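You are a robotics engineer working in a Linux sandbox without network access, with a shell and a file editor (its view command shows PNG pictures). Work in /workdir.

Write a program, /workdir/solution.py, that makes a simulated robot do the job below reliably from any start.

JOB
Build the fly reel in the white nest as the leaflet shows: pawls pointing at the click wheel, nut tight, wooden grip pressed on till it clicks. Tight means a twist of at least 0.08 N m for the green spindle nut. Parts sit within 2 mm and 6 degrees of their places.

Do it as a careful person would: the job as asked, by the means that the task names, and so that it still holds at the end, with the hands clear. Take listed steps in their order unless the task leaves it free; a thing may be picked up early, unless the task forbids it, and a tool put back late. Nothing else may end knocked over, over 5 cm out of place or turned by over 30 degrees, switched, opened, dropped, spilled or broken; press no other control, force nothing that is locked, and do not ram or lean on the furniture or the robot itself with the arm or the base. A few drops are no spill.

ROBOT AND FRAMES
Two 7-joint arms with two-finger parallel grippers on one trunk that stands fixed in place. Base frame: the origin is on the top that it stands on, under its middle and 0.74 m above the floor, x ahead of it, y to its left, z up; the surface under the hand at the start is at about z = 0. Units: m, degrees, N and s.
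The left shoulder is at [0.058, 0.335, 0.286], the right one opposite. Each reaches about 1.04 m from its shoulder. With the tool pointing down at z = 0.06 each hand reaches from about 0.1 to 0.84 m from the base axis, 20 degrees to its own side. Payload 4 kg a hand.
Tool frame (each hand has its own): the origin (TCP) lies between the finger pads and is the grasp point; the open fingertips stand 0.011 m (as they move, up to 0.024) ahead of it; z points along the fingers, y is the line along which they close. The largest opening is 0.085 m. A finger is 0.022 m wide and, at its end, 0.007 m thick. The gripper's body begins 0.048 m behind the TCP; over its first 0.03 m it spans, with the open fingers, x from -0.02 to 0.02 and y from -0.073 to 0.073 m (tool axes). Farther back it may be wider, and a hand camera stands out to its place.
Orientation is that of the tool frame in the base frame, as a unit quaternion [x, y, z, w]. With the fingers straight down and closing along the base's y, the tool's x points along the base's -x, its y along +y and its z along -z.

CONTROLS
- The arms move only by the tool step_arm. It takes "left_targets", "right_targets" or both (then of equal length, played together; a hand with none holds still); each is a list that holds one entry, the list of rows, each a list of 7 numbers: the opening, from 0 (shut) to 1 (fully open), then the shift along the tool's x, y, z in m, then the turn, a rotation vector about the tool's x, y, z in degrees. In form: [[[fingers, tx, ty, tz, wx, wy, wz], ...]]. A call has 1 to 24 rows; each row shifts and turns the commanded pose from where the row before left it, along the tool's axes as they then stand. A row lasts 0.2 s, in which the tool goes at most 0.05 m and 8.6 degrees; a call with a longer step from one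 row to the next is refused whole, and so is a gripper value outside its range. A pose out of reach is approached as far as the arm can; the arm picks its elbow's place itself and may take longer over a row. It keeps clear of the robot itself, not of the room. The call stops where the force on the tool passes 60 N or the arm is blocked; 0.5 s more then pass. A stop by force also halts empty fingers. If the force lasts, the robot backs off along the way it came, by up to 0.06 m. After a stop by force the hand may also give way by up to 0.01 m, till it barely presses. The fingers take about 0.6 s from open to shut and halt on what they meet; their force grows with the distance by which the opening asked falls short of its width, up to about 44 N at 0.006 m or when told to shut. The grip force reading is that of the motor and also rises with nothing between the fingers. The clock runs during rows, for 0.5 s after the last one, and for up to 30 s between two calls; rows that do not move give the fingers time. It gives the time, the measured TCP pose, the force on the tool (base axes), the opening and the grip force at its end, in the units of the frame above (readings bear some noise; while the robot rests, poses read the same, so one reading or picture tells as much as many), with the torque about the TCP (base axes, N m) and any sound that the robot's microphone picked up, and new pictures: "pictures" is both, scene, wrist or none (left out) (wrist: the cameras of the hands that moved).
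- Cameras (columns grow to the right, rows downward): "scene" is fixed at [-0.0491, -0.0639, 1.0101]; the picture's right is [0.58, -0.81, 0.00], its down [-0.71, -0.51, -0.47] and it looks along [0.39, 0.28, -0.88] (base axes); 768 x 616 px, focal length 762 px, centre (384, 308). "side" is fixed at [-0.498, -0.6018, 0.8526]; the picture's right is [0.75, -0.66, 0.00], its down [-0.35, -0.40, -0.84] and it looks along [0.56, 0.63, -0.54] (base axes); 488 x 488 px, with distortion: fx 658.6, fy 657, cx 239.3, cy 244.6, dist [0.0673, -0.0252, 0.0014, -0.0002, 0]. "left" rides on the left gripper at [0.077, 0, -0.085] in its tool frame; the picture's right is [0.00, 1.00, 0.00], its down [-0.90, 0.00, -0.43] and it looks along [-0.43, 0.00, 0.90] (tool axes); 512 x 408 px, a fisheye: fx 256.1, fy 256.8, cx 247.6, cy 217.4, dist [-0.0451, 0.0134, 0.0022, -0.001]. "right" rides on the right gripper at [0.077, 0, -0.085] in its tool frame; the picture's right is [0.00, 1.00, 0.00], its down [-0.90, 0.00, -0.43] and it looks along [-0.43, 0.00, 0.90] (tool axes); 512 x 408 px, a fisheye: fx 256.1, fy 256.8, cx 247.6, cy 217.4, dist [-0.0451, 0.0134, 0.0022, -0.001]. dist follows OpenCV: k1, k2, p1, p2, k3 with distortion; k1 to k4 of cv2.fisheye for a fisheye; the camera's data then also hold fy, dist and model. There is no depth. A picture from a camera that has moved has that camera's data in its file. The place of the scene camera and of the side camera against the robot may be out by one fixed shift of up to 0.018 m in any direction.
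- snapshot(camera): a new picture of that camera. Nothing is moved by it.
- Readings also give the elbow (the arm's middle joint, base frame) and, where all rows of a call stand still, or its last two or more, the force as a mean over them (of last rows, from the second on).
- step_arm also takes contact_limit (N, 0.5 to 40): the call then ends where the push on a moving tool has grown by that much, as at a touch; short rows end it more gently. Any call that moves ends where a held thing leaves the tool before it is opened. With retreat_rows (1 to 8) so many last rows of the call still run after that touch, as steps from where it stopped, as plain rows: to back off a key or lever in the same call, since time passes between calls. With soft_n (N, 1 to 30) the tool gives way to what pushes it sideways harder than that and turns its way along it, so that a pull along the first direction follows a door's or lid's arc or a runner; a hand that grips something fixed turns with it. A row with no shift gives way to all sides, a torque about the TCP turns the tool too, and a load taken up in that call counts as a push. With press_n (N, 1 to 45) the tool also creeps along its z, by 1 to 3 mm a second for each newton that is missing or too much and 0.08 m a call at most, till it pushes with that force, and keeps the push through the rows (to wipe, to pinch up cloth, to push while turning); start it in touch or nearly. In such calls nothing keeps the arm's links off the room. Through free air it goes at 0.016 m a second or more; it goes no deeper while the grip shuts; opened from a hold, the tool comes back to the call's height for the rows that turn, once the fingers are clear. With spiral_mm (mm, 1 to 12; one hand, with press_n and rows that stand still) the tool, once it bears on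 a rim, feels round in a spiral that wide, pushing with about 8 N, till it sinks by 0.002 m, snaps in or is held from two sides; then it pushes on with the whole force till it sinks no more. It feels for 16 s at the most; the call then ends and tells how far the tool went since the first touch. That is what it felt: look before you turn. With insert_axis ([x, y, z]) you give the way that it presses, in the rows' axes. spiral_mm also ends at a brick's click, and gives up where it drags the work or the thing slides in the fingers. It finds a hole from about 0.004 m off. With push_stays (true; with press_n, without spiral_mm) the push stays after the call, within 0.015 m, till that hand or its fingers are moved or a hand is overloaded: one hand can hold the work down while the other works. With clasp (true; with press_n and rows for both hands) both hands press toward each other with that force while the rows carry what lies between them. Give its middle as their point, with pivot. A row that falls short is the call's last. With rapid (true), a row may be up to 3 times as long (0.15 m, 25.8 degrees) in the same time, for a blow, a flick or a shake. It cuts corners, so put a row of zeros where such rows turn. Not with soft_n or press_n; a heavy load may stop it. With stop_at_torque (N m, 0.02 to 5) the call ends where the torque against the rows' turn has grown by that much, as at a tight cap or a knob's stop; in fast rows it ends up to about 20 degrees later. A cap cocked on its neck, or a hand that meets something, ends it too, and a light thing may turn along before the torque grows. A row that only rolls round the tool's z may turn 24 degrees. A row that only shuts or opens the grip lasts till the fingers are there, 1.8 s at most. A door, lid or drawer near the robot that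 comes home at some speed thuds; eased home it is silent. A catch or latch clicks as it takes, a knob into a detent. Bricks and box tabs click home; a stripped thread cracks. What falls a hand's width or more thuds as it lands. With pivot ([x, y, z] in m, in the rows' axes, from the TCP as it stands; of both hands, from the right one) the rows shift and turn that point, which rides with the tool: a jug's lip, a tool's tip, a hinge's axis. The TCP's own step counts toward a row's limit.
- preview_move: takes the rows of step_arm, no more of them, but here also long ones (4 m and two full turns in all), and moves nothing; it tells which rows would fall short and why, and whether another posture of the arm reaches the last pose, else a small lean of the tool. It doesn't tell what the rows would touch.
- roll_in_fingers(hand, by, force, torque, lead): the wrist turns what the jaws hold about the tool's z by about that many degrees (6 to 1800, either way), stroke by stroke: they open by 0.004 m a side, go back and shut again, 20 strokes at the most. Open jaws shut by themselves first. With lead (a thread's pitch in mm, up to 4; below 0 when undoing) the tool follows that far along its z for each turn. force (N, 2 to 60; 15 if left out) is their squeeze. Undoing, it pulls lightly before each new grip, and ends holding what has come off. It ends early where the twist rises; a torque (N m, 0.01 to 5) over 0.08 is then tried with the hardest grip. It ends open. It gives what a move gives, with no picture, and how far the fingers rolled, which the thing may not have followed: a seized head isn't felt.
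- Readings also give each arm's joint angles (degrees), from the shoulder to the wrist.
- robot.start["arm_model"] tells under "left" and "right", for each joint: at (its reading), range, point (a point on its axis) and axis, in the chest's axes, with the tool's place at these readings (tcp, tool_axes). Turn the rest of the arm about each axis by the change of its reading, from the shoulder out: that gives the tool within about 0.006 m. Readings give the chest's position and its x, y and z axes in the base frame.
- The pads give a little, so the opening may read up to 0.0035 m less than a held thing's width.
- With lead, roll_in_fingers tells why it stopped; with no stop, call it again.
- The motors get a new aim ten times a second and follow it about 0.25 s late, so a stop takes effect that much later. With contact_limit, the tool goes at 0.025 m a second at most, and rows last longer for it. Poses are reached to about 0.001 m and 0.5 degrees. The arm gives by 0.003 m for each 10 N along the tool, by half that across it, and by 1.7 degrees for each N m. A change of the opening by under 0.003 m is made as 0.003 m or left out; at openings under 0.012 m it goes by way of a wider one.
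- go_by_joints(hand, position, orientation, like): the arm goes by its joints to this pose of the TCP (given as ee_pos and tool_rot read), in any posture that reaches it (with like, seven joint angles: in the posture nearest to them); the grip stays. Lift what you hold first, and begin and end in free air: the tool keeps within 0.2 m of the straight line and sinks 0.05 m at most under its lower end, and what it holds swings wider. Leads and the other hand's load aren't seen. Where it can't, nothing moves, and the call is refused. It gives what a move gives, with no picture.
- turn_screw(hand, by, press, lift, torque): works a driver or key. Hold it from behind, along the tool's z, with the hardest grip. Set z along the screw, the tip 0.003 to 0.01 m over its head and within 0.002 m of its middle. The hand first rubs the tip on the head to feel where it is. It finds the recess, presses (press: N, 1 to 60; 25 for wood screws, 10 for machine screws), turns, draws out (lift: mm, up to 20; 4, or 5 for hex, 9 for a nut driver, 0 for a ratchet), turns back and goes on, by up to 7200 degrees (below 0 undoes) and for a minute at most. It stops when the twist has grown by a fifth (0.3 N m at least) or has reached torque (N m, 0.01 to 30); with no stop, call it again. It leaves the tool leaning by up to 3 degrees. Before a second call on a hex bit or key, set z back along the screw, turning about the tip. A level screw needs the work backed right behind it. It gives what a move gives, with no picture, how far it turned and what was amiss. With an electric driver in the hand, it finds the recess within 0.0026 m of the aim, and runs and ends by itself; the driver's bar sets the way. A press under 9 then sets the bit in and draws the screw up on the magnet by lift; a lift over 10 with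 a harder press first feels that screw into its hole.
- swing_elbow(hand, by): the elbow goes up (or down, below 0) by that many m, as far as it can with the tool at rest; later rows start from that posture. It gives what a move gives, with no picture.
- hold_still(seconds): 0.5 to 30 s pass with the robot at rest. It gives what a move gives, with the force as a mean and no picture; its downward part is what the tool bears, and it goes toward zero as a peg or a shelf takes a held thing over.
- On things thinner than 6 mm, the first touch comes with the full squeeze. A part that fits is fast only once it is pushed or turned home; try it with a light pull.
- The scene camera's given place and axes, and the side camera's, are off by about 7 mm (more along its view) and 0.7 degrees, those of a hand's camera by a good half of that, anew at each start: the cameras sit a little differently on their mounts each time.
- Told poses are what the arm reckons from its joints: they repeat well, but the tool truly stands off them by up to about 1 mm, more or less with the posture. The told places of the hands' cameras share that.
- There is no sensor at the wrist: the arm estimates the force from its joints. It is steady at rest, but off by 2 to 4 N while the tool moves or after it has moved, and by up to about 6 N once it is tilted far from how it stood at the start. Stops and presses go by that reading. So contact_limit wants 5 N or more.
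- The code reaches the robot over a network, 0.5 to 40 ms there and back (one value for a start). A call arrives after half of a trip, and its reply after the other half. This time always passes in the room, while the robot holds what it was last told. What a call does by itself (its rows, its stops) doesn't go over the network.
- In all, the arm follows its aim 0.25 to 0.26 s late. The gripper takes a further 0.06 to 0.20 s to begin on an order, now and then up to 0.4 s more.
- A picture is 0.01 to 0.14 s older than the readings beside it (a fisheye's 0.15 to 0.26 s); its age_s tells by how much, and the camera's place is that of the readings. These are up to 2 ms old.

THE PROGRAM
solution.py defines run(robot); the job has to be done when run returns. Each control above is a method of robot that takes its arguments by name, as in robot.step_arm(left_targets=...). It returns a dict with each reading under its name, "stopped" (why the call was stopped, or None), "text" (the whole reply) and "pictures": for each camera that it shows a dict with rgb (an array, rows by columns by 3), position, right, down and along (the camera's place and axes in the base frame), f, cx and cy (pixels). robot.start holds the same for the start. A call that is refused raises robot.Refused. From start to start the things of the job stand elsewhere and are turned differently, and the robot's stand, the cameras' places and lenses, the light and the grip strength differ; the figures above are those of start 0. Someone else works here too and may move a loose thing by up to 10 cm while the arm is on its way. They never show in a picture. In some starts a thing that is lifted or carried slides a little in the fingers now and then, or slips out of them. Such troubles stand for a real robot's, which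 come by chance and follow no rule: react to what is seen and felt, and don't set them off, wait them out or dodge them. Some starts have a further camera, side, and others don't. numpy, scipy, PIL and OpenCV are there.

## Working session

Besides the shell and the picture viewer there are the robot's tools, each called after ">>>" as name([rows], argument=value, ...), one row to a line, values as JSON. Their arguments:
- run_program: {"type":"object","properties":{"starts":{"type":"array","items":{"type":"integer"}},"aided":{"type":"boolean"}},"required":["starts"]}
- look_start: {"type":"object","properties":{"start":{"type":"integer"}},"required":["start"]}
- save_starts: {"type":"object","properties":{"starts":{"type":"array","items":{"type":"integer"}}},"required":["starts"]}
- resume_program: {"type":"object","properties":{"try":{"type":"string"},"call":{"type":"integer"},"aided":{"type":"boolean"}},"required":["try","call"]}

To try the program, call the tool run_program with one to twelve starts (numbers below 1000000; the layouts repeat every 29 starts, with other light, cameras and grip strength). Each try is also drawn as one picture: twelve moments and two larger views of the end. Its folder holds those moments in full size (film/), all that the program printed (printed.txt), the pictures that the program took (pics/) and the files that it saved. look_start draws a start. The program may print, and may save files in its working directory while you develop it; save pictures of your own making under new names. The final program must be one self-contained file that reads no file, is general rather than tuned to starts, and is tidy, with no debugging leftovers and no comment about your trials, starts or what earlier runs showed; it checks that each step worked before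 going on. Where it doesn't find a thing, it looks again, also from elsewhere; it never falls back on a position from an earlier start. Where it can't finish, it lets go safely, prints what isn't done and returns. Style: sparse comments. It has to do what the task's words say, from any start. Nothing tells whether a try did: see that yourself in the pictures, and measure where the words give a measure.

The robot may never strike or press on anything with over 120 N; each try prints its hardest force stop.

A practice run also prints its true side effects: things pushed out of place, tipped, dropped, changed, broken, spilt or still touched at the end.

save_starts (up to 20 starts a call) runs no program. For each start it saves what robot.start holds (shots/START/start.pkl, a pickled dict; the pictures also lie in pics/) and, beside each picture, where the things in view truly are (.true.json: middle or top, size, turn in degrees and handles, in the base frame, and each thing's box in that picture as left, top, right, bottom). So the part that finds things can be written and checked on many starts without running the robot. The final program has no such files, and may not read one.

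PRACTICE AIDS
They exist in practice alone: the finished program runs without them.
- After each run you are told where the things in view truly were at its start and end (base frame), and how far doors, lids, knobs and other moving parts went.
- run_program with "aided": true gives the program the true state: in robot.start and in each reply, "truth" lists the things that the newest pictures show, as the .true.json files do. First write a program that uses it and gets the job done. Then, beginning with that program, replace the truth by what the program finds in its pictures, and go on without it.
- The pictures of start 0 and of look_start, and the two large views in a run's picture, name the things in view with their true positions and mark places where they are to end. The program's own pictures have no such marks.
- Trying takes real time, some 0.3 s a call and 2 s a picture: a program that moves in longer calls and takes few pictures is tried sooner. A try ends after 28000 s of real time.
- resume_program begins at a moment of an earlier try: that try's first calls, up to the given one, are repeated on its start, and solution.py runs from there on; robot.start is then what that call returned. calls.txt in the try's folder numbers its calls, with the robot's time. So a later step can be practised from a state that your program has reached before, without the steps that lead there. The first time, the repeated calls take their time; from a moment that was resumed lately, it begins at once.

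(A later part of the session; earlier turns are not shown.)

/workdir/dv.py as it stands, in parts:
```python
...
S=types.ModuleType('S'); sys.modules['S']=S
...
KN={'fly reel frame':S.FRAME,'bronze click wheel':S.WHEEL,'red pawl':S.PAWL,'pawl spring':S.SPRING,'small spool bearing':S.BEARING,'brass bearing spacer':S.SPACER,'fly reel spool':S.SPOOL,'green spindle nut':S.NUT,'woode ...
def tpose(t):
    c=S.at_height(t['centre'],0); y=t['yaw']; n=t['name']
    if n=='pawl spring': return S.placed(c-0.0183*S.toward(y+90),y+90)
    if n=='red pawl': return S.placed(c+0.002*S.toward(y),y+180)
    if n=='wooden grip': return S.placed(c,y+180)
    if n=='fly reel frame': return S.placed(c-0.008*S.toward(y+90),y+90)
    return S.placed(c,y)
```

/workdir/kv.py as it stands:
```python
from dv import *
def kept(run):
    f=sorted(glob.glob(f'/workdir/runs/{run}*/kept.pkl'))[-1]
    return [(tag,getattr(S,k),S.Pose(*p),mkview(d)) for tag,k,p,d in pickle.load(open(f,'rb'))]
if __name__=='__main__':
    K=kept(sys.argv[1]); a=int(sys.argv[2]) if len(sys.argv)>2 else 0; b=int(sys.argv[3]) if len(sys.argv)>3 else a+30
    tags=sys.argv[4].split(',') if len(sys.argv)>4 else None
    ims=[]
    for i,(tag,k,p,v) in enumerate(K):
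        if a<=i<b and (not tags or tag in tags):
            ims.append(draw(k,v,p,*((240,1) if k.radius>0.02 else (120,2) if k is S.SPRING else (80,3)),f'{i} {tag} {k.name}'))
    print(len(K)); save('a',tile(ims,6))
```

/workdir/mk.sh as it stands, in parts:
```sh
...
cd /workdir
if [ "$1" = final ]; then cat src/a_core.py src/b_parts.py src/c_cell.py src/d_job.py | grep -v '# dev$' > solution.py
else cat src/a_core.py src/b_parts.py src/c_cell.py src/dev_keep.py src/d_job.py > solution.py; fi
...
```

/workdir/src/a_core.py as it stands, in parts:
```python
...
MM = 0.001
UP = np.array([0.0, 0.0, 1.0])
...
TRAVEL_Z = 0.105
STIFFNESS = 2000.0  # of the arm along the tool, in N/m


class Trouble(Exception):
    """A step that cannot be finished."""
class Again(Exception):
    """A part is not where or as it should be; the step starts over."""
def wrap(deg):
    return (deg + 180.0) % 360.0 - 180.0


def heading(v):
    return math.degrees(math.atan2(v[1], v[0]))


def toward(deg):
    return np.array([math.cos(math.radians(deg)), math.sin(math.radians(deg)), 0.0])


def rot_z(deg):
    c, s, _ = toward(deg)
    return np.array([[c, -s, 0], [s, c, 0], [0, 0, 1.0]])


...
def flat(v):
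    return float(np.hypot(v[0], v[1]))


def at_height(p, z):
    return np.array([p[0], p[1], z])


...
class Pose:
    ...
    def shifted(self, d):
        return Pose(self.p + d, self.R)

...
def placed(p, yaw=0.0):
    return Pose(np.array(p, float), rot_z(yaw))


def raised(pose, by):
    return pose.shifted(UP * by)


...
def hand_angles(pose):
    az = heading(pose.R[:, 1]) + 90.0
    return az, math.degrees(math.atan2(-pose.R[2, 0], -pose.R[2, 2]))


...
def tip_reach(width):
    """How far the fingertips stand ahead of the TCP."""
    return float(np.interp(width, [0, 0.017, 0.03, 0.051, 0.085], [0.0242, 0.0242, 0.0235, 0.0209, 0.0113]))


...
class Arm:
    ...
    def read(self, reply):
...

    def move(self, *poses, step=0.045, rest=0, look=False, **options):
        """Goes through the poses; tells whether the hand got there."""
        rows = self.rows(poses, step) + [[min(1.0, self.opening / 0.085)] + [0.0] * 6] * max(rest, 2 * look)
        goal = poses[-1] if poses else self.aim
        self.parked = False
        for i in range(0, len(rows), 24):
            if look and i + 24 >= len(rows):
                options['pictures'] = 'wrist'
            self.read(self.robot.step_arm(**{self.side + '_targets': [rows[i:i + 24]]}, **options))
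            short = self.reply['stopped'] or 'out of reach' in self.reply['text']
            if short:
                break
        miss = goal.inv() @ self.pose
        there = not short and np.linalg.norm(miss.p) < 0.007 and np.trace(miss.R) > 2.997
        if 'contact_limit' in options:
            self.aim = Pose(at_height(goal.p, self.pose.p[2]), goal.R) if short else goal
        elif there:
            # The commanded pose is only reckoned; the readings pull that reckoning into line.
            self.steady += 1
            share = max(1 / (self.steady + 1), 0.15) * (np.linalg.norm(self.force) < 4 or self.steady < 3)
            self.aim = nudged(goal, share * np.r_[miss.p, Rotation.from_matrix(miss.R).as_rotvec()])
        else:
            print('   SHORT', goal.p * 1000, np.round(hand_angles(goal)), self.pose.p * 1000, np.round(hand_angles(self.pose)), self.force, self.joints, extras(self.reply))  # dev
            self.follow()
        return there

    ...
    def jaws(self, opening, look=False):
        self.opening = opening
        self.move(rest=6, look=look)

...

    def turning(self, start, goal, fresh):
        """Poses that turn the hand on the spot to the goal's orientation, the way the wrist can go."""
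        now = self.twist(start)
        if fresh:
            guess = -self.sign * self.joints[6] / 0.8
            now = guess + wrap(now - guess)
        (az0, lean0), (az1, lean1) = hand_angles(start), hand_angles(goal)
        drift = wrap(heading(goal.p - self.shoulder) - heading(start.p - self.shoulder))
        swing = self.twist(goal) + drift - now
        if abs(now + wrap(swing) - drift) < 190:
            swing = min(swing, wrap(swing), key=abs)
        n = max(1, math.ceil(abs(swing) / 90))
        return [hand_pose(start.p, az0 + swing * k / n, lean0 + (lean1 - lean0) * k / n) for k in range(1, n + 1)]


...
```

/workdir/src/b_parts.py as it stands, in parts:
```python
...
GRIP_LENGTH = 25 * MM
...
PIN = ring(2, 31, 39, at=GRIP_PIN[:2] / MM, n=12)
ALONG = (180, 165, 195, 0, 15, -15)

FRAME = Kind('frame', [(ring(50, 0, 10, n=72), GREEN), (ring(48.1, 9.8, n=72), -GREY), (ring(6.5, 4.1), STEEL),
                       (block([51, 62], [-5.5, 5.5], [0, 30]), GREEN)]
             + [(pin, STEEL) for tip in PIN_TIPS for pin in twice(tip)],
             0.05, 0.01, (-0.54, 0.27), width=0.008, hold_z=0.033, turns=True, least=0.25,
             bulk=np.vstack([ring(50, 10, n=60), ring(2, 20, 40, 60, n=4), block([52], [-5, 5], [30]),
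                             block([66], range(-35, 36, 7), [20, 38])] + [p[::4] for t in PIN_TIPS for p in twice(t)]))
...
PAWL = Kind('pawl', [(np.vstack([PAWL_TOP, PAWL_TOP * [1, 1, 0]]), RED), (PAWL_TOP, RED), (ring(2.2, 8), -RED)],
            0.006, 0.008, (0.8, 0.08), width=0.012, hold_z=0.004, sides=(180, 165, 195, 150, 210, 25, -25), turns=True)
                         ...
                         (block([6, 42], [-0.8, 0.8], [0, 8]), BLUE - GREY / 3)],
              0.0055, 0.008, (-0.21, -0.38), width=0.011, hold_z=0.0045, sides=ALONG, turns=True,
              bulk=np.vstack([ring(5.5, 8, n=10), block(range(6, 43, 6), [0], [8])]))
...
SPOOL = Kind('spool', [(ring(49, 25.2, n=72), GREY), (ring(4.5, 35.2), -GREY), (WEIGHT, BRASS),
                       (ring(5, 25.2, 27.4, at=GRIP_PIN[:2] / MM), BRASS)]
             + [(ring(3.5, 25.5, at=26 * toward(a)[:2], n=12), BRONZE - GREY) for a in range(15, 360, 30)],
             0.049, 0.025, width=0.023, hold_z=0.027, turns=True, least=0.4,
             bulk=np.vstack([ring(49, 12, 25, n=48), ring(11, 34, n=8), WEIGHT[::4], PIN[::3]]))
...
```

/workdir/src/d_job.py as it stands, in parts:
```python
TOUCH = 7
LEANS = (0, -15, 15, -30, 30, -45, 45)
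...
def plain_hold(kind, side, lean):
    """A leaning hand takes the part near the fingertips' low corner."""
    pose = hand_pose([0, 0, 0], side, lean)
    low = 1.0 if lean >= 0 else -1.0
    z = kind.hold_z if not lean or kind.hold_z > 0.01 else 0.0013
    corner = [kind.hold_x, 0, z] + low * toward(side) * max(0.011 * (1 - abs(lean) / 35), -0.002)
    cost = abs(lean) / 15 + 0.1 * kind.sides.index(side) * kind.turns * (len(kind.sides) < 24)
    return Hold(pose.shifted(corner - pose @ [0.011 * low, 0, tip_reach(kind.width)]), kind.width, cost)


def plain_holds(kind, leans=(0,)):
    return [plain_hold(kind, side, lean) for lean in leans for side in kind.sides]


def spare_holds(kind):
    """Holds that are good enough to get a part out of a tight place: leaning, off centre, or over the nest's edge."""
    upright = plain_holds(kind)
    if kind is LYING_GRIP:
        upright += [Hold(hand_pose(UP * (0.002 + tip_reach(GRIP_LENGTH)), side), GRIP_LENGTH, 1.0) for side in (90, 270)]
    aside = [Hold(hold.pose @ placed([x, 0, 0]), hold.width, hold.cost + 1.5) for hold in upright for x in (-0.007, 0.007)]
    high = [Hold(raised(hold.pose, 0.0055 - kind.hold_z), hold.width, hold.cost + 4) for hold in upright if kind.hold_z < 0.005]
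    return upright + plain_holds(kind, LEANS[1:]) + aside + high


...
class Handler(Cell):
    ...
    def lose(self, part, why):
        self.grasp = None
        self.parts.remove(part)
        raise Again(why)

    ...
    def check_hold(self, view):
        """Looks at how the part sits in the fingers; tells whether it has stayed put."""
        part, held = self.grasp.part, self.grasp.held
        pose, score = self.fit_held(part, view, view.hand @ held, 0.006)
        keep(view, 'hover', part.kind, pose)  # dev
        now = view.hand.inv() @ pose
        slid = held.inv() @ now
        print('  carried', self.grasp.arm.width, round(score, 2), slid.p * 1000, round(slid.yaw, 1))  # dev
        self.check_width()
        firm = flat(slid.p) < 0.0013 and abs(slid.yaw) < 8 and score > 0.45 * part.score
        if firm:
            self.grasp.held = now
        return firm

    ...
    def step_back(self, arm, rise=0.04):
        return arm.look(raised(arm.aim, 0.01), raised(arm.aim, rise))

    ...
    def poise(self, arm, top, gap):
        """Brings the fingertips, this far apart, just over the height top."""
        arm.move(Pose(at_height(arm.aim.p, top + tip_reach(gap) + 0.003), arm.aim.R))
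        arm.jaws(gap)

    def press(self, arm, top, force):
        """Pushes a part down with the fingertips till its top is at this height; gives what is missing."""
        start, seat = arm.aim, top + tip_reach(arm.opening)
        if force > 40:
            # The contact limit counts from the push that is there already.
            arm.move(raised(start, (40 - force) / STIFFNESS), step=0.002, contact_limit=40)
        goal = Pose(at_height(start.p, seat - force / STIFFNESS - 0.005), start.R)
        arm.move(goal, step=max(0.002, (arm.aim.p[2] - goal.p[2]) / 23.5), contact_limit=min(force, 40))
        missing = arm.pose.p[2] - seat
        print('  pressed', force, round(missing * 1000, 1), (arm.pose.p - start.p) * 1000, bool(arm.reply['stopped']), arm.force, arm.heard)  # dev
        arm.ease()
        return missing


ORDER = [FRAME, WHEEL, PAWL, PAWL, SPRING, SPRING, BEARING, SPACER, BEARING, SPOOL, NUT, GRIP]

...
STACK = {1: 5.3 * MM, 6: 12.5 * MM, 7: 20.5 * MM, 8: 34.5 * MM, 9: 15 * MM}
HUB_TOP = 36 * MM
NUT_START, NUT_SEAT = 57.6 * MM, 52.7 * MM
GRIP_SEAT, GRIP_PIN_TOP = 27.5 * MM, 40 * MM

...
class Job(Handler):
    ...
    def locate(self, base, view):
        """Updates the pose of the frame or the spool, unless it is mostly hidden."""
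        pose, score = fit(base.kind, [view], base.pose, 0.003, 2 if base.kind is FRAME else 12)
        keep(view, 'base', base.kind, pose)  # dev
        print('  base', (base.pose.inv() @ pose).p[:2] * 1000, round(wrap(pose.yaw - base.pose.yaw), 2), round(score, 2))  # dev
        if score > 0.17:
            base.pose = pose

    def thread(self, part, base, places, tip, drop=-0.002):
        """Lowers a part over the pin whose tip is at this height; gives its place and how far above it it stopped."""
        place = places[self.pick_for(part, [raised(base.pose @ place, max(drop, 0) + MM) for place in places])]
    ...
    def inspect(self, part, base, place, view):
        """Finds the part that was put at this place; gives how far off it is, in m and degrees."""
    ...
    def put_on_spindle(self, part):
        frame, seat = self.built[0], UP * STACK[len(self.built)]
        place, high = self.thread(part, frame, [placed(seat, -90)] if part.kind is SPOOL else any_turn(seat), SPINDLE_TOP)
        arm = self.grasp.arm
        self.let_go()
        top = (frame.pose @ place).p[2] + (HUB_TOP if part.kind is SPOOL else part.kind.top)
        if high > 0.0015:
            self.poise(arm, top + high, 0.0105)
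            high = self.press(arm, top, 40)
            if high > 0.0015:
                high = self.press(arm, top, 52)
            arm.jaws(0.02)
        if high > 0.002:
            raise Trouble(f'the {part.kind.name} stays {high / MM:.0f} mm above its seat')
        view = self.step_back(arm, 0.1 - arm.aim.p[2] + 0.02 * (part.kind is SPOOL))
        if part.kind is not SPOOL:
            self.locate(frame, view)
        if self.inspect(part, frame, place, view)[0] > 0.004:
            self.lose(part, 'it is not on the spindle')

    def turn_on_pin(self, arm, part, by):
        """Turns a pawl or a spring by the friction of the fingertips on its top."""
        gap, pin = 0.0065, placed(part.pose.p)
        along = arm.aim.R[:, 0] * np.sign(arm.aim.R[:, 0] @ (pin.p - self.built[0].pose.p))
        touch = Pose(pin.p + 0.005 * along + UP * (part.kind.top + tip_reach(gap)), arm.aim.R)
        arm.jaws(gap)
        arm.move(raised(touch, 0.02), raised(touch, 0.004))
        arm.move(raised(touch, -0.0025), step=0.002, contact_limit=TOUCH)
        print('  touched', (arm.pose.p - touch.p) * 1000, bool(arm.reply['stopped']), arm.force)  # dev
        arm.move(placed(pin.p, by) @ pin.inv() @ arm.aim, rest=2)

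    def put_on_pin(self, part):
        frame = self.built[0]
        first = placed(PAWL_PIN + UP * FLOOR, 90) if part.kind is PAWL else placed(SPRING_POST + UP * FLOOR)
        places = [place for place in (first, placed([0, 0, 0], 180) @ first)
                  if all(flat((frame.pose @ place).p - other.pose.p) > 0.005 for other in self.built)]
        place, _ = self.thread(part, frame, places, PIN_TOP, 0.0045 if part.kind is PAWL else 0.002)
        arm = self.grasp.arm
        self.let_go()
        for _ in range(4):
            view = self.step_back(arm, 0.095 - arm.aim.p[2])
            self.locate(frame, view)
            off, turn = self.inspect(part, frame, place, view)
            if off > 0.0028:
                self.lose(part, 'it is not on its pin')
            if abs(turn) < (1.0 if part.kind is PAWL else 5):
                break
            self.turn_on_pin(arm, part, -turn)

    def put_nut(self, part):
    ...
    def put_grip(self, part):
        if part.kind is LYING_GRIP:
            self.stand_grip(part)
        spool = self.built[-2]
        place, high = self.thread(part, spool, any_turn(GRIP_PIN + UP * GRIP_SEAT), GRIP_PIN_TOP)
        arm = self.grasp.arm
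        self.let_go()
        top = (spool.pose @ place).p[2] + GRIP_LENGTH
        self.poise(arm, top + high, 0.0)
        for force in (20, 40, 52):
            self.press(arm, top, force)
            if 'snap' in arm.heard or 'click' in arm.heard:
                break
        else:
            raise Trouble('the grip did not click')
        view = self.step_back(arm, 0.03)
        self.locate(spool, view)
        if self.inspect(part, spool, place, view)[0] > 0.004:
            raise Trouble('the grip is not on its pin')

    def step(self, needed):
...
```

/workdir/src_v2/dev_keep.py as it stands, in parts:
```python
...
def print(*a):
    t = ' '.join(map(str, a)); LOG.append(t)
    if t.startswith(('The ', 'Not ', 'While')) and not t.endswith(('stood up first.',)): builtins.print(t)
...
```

```bash
cd /workdir && cat > t.py <<'E'
from kv import *
R={}
for run in ('028_start42','028_start43','028_start44','029_start42','029_start43','029_start44','029_start55'):
    K=kept(run)
    for i,(tag,k,p,v) in enumerate(K):
            T=[t for t in v.truth or [] if KN.get(t['name']) is k]
            if not T: continue
            t=min(T,key=lambda t:S.flat(tpose(t).p-p.p))
            if t['tilt']>2 or S.flat(tpose(t).p-p.p)>0.004: continue
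            if tag=='take' and K[i+1][0]=='closed': tag='near'
            if tag=='base': tag='base-'+('hover' if K[i-1][0]=='hover' else 'after')
            az=S.hand_angles(v.hand)[0]
            if k is S.SPRING: tag+=' toward' if abs(S.wrap(p.yaw-az))<90 else ' away'
            e=S.rot_z(-az)@(p.p-tpose(t).p)*1000; e[2]=(p.p[2]-t['foot_top_z'][0])*1000
            R.setdefault((k.name,tag),[]).append([*e,S.wrap(p.yaw-tpose(t).yaw) if k.turns else 0])
np.set_printoptions(precision=2)
for k,e in sorted(R.items()): print(k,len(e),np.mean(e,0),np.std(e,0))
E
python3 t.py
```

```text
('bearing', 'closed') 11 [0.76 0.12 0.   0.  ] [0.39 0.45 0.   0.  ]
('bearing', 'hover') 11 [0.75 0.3  5.19 0.  ] [ 0.46  0.54 16.84  0.  ]
('bearing', 'near') 11 [0.75 0.13 0.   0.  ] [0.47 0.53 0.   0.  ]
('bearing', 'placed') 4 [ 0.54 -0.13 -0.5   0.  ] [0.22 0.32 0.   0.  ]
('bearing', 'take') 11 [ 0.69 -0.04  0.    0.  ] [0.52 0.65 0.   0.  ]
('click wheel', 'closed') 7 [ 0.4  -0.35  0.    0.  ] [0.63 0.33 0.   0.  ]
('click wheel', 'hover') 7 [ 0.38 -0.4   0.06  0.  ] [0.4  0.47 0.33 0.  ]
('click wheel', 'near') 7 [ 0.54 -0.16  0.    0.  ] [0.51 0.48 0.   0.  ]
('click wheel', 'placed') 7 [-0.2  -0.11 -0.7   0.  ] [0.53 0.38 0.   0.  ]
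('click wheel', 'take') 7 [ 0.51 -0.1   0.    0.  ] [0.61 0.42 0.   0.  ]
('frame', 'base-after') 47 [-0.34  0.04  0.    0.29] [0.51 0.48 0.   0.46]
('frame', 'base-hover') 45 [-0.36  0.03  0.    0.35] [0.54 0.52 0.   0.51]
('frame', 'closed') 7 [-0.67 -0.07  0.    0.08] [0.38 0.44 0.   0.6 ]
('frame', 'hover') 7 [-0.57 -0.06  0.16  0.29] [0.34 0.38 0.33 0.69]
('frame', 'near') 7 [-0.4   0.07  0.    0.26] [0.58 0.37 0.   0.48]
('frame', 'placed') 7 [-0.57  0.18  0.    0.29] [0.32 0.48 0.   0.47]
('frame', 'survey') 12 [-2.52 -0.49 -6.   -0.53] [0.33 0.94 0.   1.17]
('frame', 'take') 9 [-0.42  0.26  0.    0.1 ] [0.63 0.21 0.   0.31]
('nut', 'closed') 1 [-1.15  0.59  0.    0.  ] [0. 0. 0. 0.]
('nut', 'hover') 1 [-0.95  0.19  0.31  0.  ] [0. 0. 0. 0.]
('nut', 'near') 1 [-0.85  0.17  0.    0.  ] [0. 0. 0. 0.]
('nut', 'placed') 1 [ 0.4  -0.25 -0.3   0.  ] [0. 0. 0. 0.]
('nut', 'take') 1 [-1.04  1.04  0.    0.  ] [0. 0. 0. 0.]
('pawl', 'closed') 18 [ 0.55 -0.32  0.   -0.92] [0.44 0.47 0.   1.52]
('pawl', 'down') 4 [ 0.65 -0.43  0.    0.  ] [0.38 0.07 0.   1.22]
('pawl', 'hover') 18 [ 0.33 -0.14 -0.01 -1.11] [0.58 0.45 0.26 1.66]
('pawl', 'near') 18 [ 0.35 -0.02  0.   -0.43] [0.56 0.58 0.   1.22]
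('pawl', 'placed') 21 [ 0.18  0.16  0.   -0.29] [0.52 0.47 0.   1.13]
('pawl', 'take') 18 [ 0.33 -0.07  0.   -0.35] [0.8  0.64 0.   1.42]
('spacer', 'closed') 4 [0.54 0.1  0.   0.  ] [0.82 0.27 0.   0.  ]
('spacer', 'down') 1 [-0.94 -0.04  0.    0.  ] [0. 0. 0. 0.]
('spacer', 'hover') 5 [-0.31  0.01 -0.23  0.  ] [0.65 0.25 0.31 0.  ]
('spacer', 'near') 4 [ 0.4  -0.29  0.    0.  ] [0.43 0.11 0.   0.  ]
('spacer', 'placed') 3 [-0.09 -0.28 -0.5   0.  ] [0.84 0.25 0.   0.  ]
('spacer', 'take') 4 [ 0.32 -0.2   0.    0.  ] [0.25 0.12 0.   0.  ]
('spool', 'base-after') 1 [ -0.56  -0.13  -0.   179.14] [0. 0. 0. 0.]
('spool', 'base-hover') 2 [ -0.71  -0.1   -0.   179.35] [0.26 0.12 0.   0.  ]
('spool', 'closed') 1 [   0.2    -0.32    0.   -179.87] [0. 0. 0. 0.]
('spool', 'hover') 1 [ -0.48  -0.47   0.   179.75] [0. 0. 0. 0.]
('spool', 'near') 1 [ -0.09  -0.28   0.   179.29] [0. 0. 0. 0.]
('spool', 'placed') 1 [  0.17  -0.04  -0.   179.52] [0. 0. 0. 0.]
('spool', 'take') 2 [-0.15  0.08  0.   -0.24] [  0.08   0.15   0.   179.65]
('spring', 'closed away') 8 [ 0.46 -0.04  0.    2.18] [0.44 0.47 0.   1.23]
('spring', 'closed toward') 5 [ 0.83 -0.23  0.    0.41] [0.56 0.34 0.   0.42]
('spring', 'hover away') 8 [ 0.33 -0.22  0.17  1.41] [0.47 0.62 0.3  1.03]
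('spring', 'hover toward') 4 [ 0.52 -0.25 -0.14  0.54] [0.14 0.21 0.25 0.67]
('spring', 'near away') 8 [0.16 0.09 0.   0.5 ] [0.63 0.6  0.   0.29]
('spring', 'near toward') 5 [ 1.    0.28  0.   -0.29] [0.25 0.41 0.   0.38]
('spring', 'placed away') 7 [ 0.86 -0.37  0.   -0.03] [0.54 0.41 0.   0.41]
('spring', 'placed toward') 4 [ 0.96 -0.01  0.   -0.54] [0.66 0.55 0.   0.54]
('spring', 'take away') 10 [0.06 0.06 0.   0.32] [0.69 0.72 0.   0.4 ]
('spring', 'take toward') 6 [ 1.1   0.25  0.   -0.26] [0.49 0.38 0.   0.51]
```

```bash
cd /workdir && python3 - <<'E'
def sub(f,a,b):
    s=open(f).read(); assert s.count(a)==1,(f,a,s.count(a)); open(f,'w').write(s.replace(a,b))
A,B,C,D=('src/'+n for n in('a_core.py','b_parts.py','c_cell.py','d_job.py'))
sub(A,'''STIFFNESS = 2000.0  # of the arm along the tool, in N/m
''','''STIFFNESS = 2000.0  # of the arm along the tool, in N/m
SAG = 0.11 * MM  # how far the hand gives outwards for each N that it pushes down
''')
sub(A,"def move(self, *poses, step=0.045, rest=0, look=False, **options):","def move(self, *poses, step=0.045, rest=0, look=False, loaded=False, **options):")
sub(A,'''        if 'contact_limit' in options:
            self.aim = Pose(at_height(goal.p, self.pose.p[2]), goal.R) if short else goal
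        elif there:''','''        if short and 'contact_limit' in options:
            self.aim, self.steady = Pose(at_height(goal.p, self.pose.p[2]), goal.R), min(self.steady, 2)
        elif not short and (loaded or 'contact_limit' in options):
            self.aim = goal
        elif there:''')
sub(A,'''    def turning(self, start''','''    def press(self, top, enough):
        """Pushes straight down with the fingertips, in steps, towards the height top; gives how far above it they stop."""
        start, idle, seat = self.aim, self.force[2], top + tip_reach(self.opening)
        inward = toward(heading(self.shoulder - start.p))
        push, gain = 0.0, math.inf
        while push < 50 and self.pose.p[2] > seat - 0.004 and not enough(self.pose.p[2] - seat, gain, push):
            before, step = self.pose.p[2], min(0.004, (54 - push) / STIFFNESS)
            lean = SAG * (push + 0.5 * step * STIFFNESS) * inward
            self.move(Pose(at_height(start.p + lean, self.aim.p[2] - step), start.R), rest=1, loaded=True)
            push, gain = self.force[2] - idle, before - self.pose.p[2]
            print('    push', round(push, 1), round((self.pose.p[2] - seat) * 1000, 1), (self.pose.p - start.p)[:2] * 1000, self.force[:2], self.heard)  # dev
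            if self.reply['stopped'] or self.aim.p[2] < seat - 0.04:
                break
        missing = self.pose.p[2] - seat
        self.move(Pose(at_height(start.p, self.pose.p[2] + MM), start.R), step=0.008, loaded=True)
        return missing

    def turning(self, start''')
sub(B,"hold_z=0.0045, sides=ALONG, turns=True","hold_z=0.0045, sides=(0, 15, -15), turns=True")
sub(B,"ALONG = (180, 165, 195, 0, 15, -15)\n","")
sub(B,"sides=ALONG, turns=True","sides=(180, 165, 195), turns=True")
sub(D,'''    cost = abs(lean) / 15 + 0.1 * kind.sides.index(side) * kind.turns * (len(kind.sides) < 24)
''','''    cost = abs(lean) / 15 + abs(wrap(side - kind.sides[0])) / 200 * (len(kind.sides) < 24)
''')
sub(D,'''def plain_holds(kind, leans=(0,)):
    return [plain_hold(kind, side, lean) for lean in leans for side in kind.sides]
''','''def plain_holds(kind, leans=(0,), sides=None):
    return [plain_hold(kind, side, lean) for lean in leans for side in sides or kind.sides]
''')
sub(D,'''    upright = plain_holds(kind)
''','''    sides = sorted({(side + turn) % 360 for side in kind.sides for turn in (0, 180)})
    upright = plain_holds(kind, sides=sides)
''')
sub(D,"plain_holds(kind, LEANS[1:]) + aside","plain_holds(kind, LEANS[1:], sides) + aside")
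sub(D,"and score > 0.45 * part.score","and score > min(0.45 * part.score, 0.2)")
s=open(D).read()
a=s.index('    def press(self'); b=s.index('ORDER = [')
s=s[:a]+'''    def drag_round(self, arm, top, gap, pivot, by):
        """Turns a part about an upright axis by the friction of the fingertips on its top."""
        touch = Pose(top + UP * tip_reach(gap), arm.aim.R)
        arm.jaws(gap)
        arm.move(raised(touch, 0.02), raised(touch, 0.004))
        arm.move(raised(touch, -0.0025), step=0.002, contact_limit=TOUCH)
        print('  touched', (arm.pose.p - touch.p) * 1000, bool(arm.reply['stopped']), arm.force)  # dev
        n = math.ceil(abs(by) / 5)
        arm.move(*(placed(pivot, by * (k + 1) / n) @ placed(-pivot) @ arm.aim for k in range(n)), rest=2, loaded=True)


'''+s[b:]
a=s.index('    def turn_on_pin(self'); b=s.index('    def put_on_pin')
s=s[:a]+s[b:]
open(D,'w').write(s)
sub(D,'''        if score > 0.17:
            base.pose = pose
''','''        if score > 0.17:
            # Against the small parts, the frame's outline fits a little too far from the camera.
            base.pose = pose.shifted(0.0007 * (base.kind is FRAME) * toward(hand_angles(view.hand)[0]))
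        return score > 0.17
''')
sub(D,'''            self.poise(arm, top + high, 0.0105)
            high = self.press(arm, top, 40)
            if high > 0.0015:
                high = self.press(arm, top, 52)
            arm.jaws(0.02)
''','''            self.poise(arm, top + high, np.clip(part.kind.width - 0.0045, 0.0105, 0.014))
            high = arm.press(top, lambda missing, gain, push: missing < 0.0013 and gain < MM and push > 12)
            arm.jaws(0.02)
''')
sub(D,'''        for _ in range(4):
            view = self.step_back(arm, 0.095 - arm.aim.p[2])
            self.locate(frame, view)
            off, turn = self.inspect(part, frame, place, view)
            if off > 0.0028:
                self.lose(part, 'it is not on its pin')
            if abs(turn) < (1.0 if part.kind is PAWL else 5):
                break
            self.turn_on_pin(arm, part, -turn)
''','''        for tries_left in range(3, -1, -1):
            view = self.step_back(arm, 0.095 - arm.aim.p[2])
            self.locate(frame, view)
            off, turn = self.inspect(part, frame, place, view)
            if off > 0.0028:
                self.lose(part, 'it is not on its pin')
            if abs(turn) < (2.5 if tries_left else 4.5):
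                return
            if tries_left:
                pin, along = (frame.pose @ place).p, arm.aim.R[:, 0]
                clear_of_wheel = 0.005 * along * np.sign(along @ (pin - frame.pose.p))
                self.drag_round(arm, pin + clear_of_wheel + UP * part.kind.top, 0.0065, pin, -turn - np.sign(turn))
        raise Again('it does not point the right way')
''')
sub(D,'''        for force in (20, 40, 52):
            self.press(arm, top, force)
            if 'snap' in arm.heard or 'click' in arm.heard:
                break
        else:
            raise Trouble('the grip did not click')
        view = self.step_back(arm, 0.03)
        self.locate(spool, view)
        if self.inspect(part, spool, place, view)[0] > 0.004:
            raise Trouble('the grip is not on its pin')
''','''        arm.press(top, lambda missing, gain, push: 'snap' in arm.heard and gain < MM and push > 8)
        for _ in range(3):
            view = self.step_back(arm, 0.03)
            self.locate(spool, view)
            if self.inspect(part, spool, place, view)[0] > 0.004:
                self.lose(part, 'it is not on its pin')
            if 'snap' not in arm.heard:
                raise Trouble('the grip did not click')
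            turn = wrap(self.built[0].pose.yaw + SPOOL_TURN - spool.pose.yaw)
            print('  spool off', turn)  # dev
            if abs(turn) < 2.5:
                break
            self.drag_round(arm, spool.pose @ (place.p + UP * GRIP_LENGTH), 0.0, spool.pose.p, turn)
''')
sub(D,"[placed(seat, -90)] if part.kind is SPOOL","[placed(seat, SPOOL_TURN)] if part.kind is SPOOL")
sub(D,"HUB_TOP = 36 * MM\n","HUB_TOP = 36 * MM\nSPOOL_TURN = -90\n")
E
./mk.sh
```

```text
1427 solution.py
```

>>> run_program(starts=[42,43,44,55], aided=true)

```text
start 42: the program ran to its end; ended at 832 s after 324 calls; force stops 0; side effects: none; picture: runs/031_start42/film.png
truly, at the start (base frame, m): fly reel frame middle [0.349, 0.294, 0.031], turned -21.0 degrees; bronze click wheel middle [0.149, 0.047, 0.004], turned 8.0 degrees; red pawl middle [0.081, 0.047, 0.004], turned -45.0 degrees; pawl spring middle [0.251, -0.156, 0.004], turned 53.0 degrees; small spool bearing middle [0.126, 0.142, 0.004], turned -66.0 degrees; red pawl middle [0.222, -0.103, 0.004], turned -153.0 degrees; pawl spring middle [0.205, -0.004, 0.004], turned 167.0 degrees; small spool bearing middle [0.44, 0.169, 0.004], turned -78.0 degrees; brass bearing spacer middle [0.041, 0.216, 0.007], turned 31.0 degrees; fly reel spool middle [0.33, -0.047, 0.02], turned 162.0 degrees; green spindle nut middle [0.224, 0.231, 0.007], turned 139.0 degrees; wooden grip middle [0.169, 0.218, 0.007], turned -67.0 degrees; fly reel leaflet middle [0.572, 0.108, 0.133], turned -88.0 degrees; knurled rotor nut middle [0.348, -0.243, 0.007], turned -88.0 degrees; care kit leaflet middle [0.497, 0.666, 0.133], turned -88.0 degrees; winged drag nut middle [0.399, -0.292, 0.01], turned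 -88.0 degrees
truly, at the end (base frame, m): fly reel frame middle [0.307, 0.102, 0.037], turned -89.0 degrees; bronze click wheel middle [0.299, 0.101, 0.015], turned 39.0 degrees; red pawl middle [0.298, 0.122, 0.014], turned 91.0 degrees; pawl spring middle [0.302, 0.133, 0.014], turned 91.0 degrees; small spool bearing middle [0.299, 0.102, 0.045], turned -109.0 degrees; red pawl middle [0.299, 0.081, 0.014], turned -89.0 degrees; pawl spring middle [0.296, 0.07, 0.014], turned -89.0 degrees; small spool bearing middle [0.299, 0.102, 0.023], turned -92.0 degrees; fly reel spool middle [0.299, 0.101, 0.041], turned 94.0 degrees; green spindle nut middle [0.299, 0.101, 0.066], turned 125.0 degrees; wooden grip middle [0.3, 0.063, 0.064], turned -48.0 degrees; care kit leaflet middle [0.497, 0.666, 0.133], turned -88.0 degrees; care kit case middle [0.239, 0.614, 0.012], turned -88.0 degrees; scrap tray middle [0.222, -0.55, 0.011], turned -88.0 degrees
The pawl once more: it had to be moved first.
The bearing once more: it slid in the fingers.
The grip once more: it had to be moved first.
Not done: the grip did not click. Still to fit: grip

start 43: the program ran to its end; ended at 499 s after 244 calls; force stops 0; side effects: none; picture: runs/031_start43/film.png
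truly, at the start (base frame, m): fly reel frame middle [0.197, 0.36, 0.031], turned -71.0 degrees; bronze click wheel middle [0.137, 0.138, 0.004], turned -96.0 degrees; red pawl middle [0.155, -0.016, 0.004], turned -54.0 degrees; pawl spring middle [0.514, -0.071, 0.004], turned 2.0 degrees; small spool bearing middle [0.402, 0.398, 0.004], turned -15.0 degrees; red pawl middle [0.205, 0.007, 0.004], turned -159.0 degrees; pawl spring middle [0.243, -0.152, 0.004], turned -64.0 degrees; small spool bearing middle [0.37, 0.312, 0.004], turned 128.0 degrees; brass bearing spacer middle [0.467, 0.189, 0.007], turned 117.0 degrees; fly reel spool middle [0.34, -0.003, 0.02], turned -36.0 degrees; green spindle nut middle [0.317, 0.305, 0.007], turned -84.0 degrees; wooden grip middle [0.266, 0.169, 0.007], turned 90.0 degrees; knurled rotor nut middle [0.409, -0.167, 0.007], turned -85.0 degrees; winged drag nut middle [0.463, -0.213, 0.01], turned -85.0 degrees; fly reel leaflet middle [0.614, 0.195, 0.133], turned -85.0 degrees; rusty bearing middle [0.339, -0.173, 0.006], turned -85.0 degrees
truly, at the end (base frame, m): fly reel frame middle [0.35, 0.173, 0.037], turned -85.0 degrees; bronze click wheel middle [0.342, 0.172, 0.016], turned -94.0 degrees; red pawl middle [0.343, 0.151, 0.014], turned -84.0 degrees; pawl spring middle [0.341, 0.141, 0.014], turned -85.0 degrees; small spool bearing middle [0.342, 0.172, 0.055], turned -57.0 degrees; red pawl middle [0.34, 0.193, 0.014], turned 95.0 degrees; pawl spring middle [0.343, 0.204, 0.014], turned 95.0 degrees; small spool bearing middle [0.342, 0.172, 0.023], turned 103.0 degrees; brass bearing spacer middle [0.342, 0.173, 0.034], turned 106.0 degrees; fly reel spool middle [0.34, -0.003, 0.02], turned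 -36.0 degrees; green spindle nut middle [0.317, 0.305, 0.007], turned -84.0 degrees; wooden grip middle [0.266, 0.169, 0.007], turned 90.0 degrees; orange wax stick middle [0.124, 0.87, 0.028], turned -85.0 degrees; pink swab carton middle [0.067, 0.711, 0.031], turned -85.0 degrees; care kit case middle [0.255, 0.683, 0.012], turned -85.0 degrees; care kit leaflet middle [0.509, 0.749, 0.133], turned -85.0 degrees
The spring once more: it had to be moved first.
The spring once more: it lay elsewhere.
The spring once more: it lay elsewhere.
Not done: the bearing stays 10 mm above its seat. Still to fit: bearing, spool, nut, grip

start 44: the program ran to its end; ended at 446 s after 195 calls; force stops 0; side effects: none; picture: runs/031_start44/film.png
truly, at the start (base frame, m): fly reel frame middle [0.38, 0.36, 0.031], turned 7.0 degrees; bronze click wheel middle [0.237, 0.056, 0.004], turned -106.0 degrees; red pawl middle [0.064, 0.057, 0.004], turned 4.0 degrees; pawl spring middle [0.269, 0.333, 0.004], turned -125.0 degrees; small spool bearing middle [0.191, 0.251, 0.004], turned -86.0 degrees; red pawl middle [0.211, 0.005, 0.004], turned 135.0 degrees; pawl spring middle [0.169, -0.066, 0.004], turned 172.0 degrees; small spool bearing middle [0.24, 0.242, 0.004], turned 180.0 degrees; brass bearing spacer middle [0.292, 0.404, 0.007], turned -15.0 degrees; fly reel spool middle [0.405, -0.019, 0.02], turned -38.0 degrees; green spindle nut middle [0.14, 0.258, 0.007], turned -118.0 degrees; wooden grip middle [0.18, 0.087, 0.007], turned -59.0 degrees; fly reel leaflet middle [0.602, 0.168, 0.133], turned -87.0 degrees; care kit leaflet middle [0.516, 0.725, 0.133], turned -87.0 degrees; knurled rotor nut middle [0.384, -0.187, 0.007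], turned -87.0 degrees; rusty bearing middle [0.314, -0.19, 0.006], turned -87.0 degrees
truly, at the end (base frame, m): fly reel frame middle [0.336, 0.155, 0.037], turned -87.0 degrees; bronze click wheel middle [0.329, 0.155, 0.016], turned -117.0 degrees; red pawl middle [0.329, 0.134, 0.014], turned -88.0 degrees; pawl spring middle [0.326, 0.124, 0.014], turned -87.0 degrees; small spool bearing middle [0.191, 0.251, 0.004], turned -86.0 degrees; red pawl middle [0.327, 0.176, 0.014], turned 96.0 degrees; pawl spring middle [0.331, 0.186, 0.014], turned 93.0 degrees; small spool bearing middle [0.328, 0.155, 0.056], turned 166.0 degrees; brass bearing spacer middle [0.292, 0.404, 0.007], turned -15.0 degrees; fly reel spool middle [0.405, -0.019, 0.02], turned -38.0 degrees; green spindle nut middle [0.14, 0.258, 0.007], turned -118.0 degrees; wooden grip middle [0.18, 0.087, 0.007], turned -59.0 degrees; orange wax stick middle [0.136, 0.86, 0.028], turned -87.0 degrees; gear brush middle [0.067, 0.836, 0.045], turned -87.0 degrees; yellow grease jar middle [0.07, 0.778, 0.021], turned -87.0 degrees; green cleaner flask middle [0.064, 0.892, 0.04], turned -87.0 degrees
The frame once more: it slipped out of the fingers.
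The pawl once more: it had to be moved first.
Not done: the bearing stays 33 mm above its seat. Still to fit: bearing, spacer, bearing, spool, nut, grip

start 55: the program ran to its end; ended at 401 s after 181 calls; force stops 0; side effects: none; picture: runs/031_start55/film.png
truly, at the start (base frame, m): fly reel frame middle [0.404, 0.31, 0.031], turned 5.0 degrees; bronze click wheel middle [0.322, -0.056, 0.004], turned 122.0 degrees; red pawl middle [0.259, -0.127, 0.004], turned -153.0 degrees; pawl spring middle [0.181, 0.194, 0.004], turned -172.0 degrees; small spool bearing middle [0.283, 0.287, 0.004], turned 10.0 degrees; red pawl middle [0.313, -0.187, 0.004], turned -126.0 degrees; pawl spring middle [0.273, -0.075, 0.004], turned 174.0 degrees; small spool bearing middle [0.244, -0.007, 0.004], turned 119.0 degrees; brass bearing spacer middle [0.419, -0.034, 0.007], turned 131.0 degrees; fly reel spool middle [0.443, -0.123, 0.02], turned -83.0 degrees; green spindle nut middle [0.236, 0.15, 0.007], turned -44.0 degrees; wooden grip middle [0.264, 0.088, 0.007], turned -67.0 degrees; fly reel leaflet middle [0.614, 0.119, 0.133], turned -85.0 degrees; knurled rotor nut middle [0.409, -0.244, 0.007], turned -85.0 degrees; rusty bearing middle [0.339, -0.249, 0.006], turned -85.0 degrees; winged drag nut middle [0.462, -0.29, 0.01], turned -85.0 degrees
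truly, at the end (base frame, m): fly reel frame middle [0.35, 0.098, 0.037], turned -86.0 degrees; bronze click wheel middle [0.342, 0.098, 0.016], turned 141.0 degrees; red pawl middle [0.343, 0.077, 0.014], turned -86.0 degrees; pawl spring middle [0.343, 0.129, 0.014], turned 94.0 degrees; small spool bearing middle [0.283, 0.287, 0.004], turned 10.0 degrees; red pawl middle [0.34, 0.119, 0.014], turned 93.0 degrees; pawl spring middle [0.34, 0.067, 0.014], turned -86.0 degrees; small spool bearing middle [0.342, 0.098, 0.058], turned 108.0 degrees; brass bearing spacer middle [0.419, -0.034, 0.007], turned 131.0 degrees; fly reel spool middle [0.443, -0.123, 0.02], turned -83.0 degrees; green spindle nut middle [0.236, 0.15, 0.007], turned -44.0 degrees; wooden grip middle [0.264, 0.088, 0.007], turned -67.0 degrees; orange wax stick middle [0.125, 0.794, 0.028], turned -85.0 degrees; gear brush middle [0.057, 0.768, 0.045], turned -85.0 degrees; green cleaner flask middle [0.052, 0.824, 0.04], turned -85.0 degrees; yellow grease jar middle [0.062, 0.709, 0.021], turned -85.0 degrees
The pawl once more: it slipped out of the fingers.
The bearing once more: it lay elsewhere.
Not done: the bearing stays 34 mm above its seat. Still to fit: bearing, spacer, bearing, spool, nut, grip
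```

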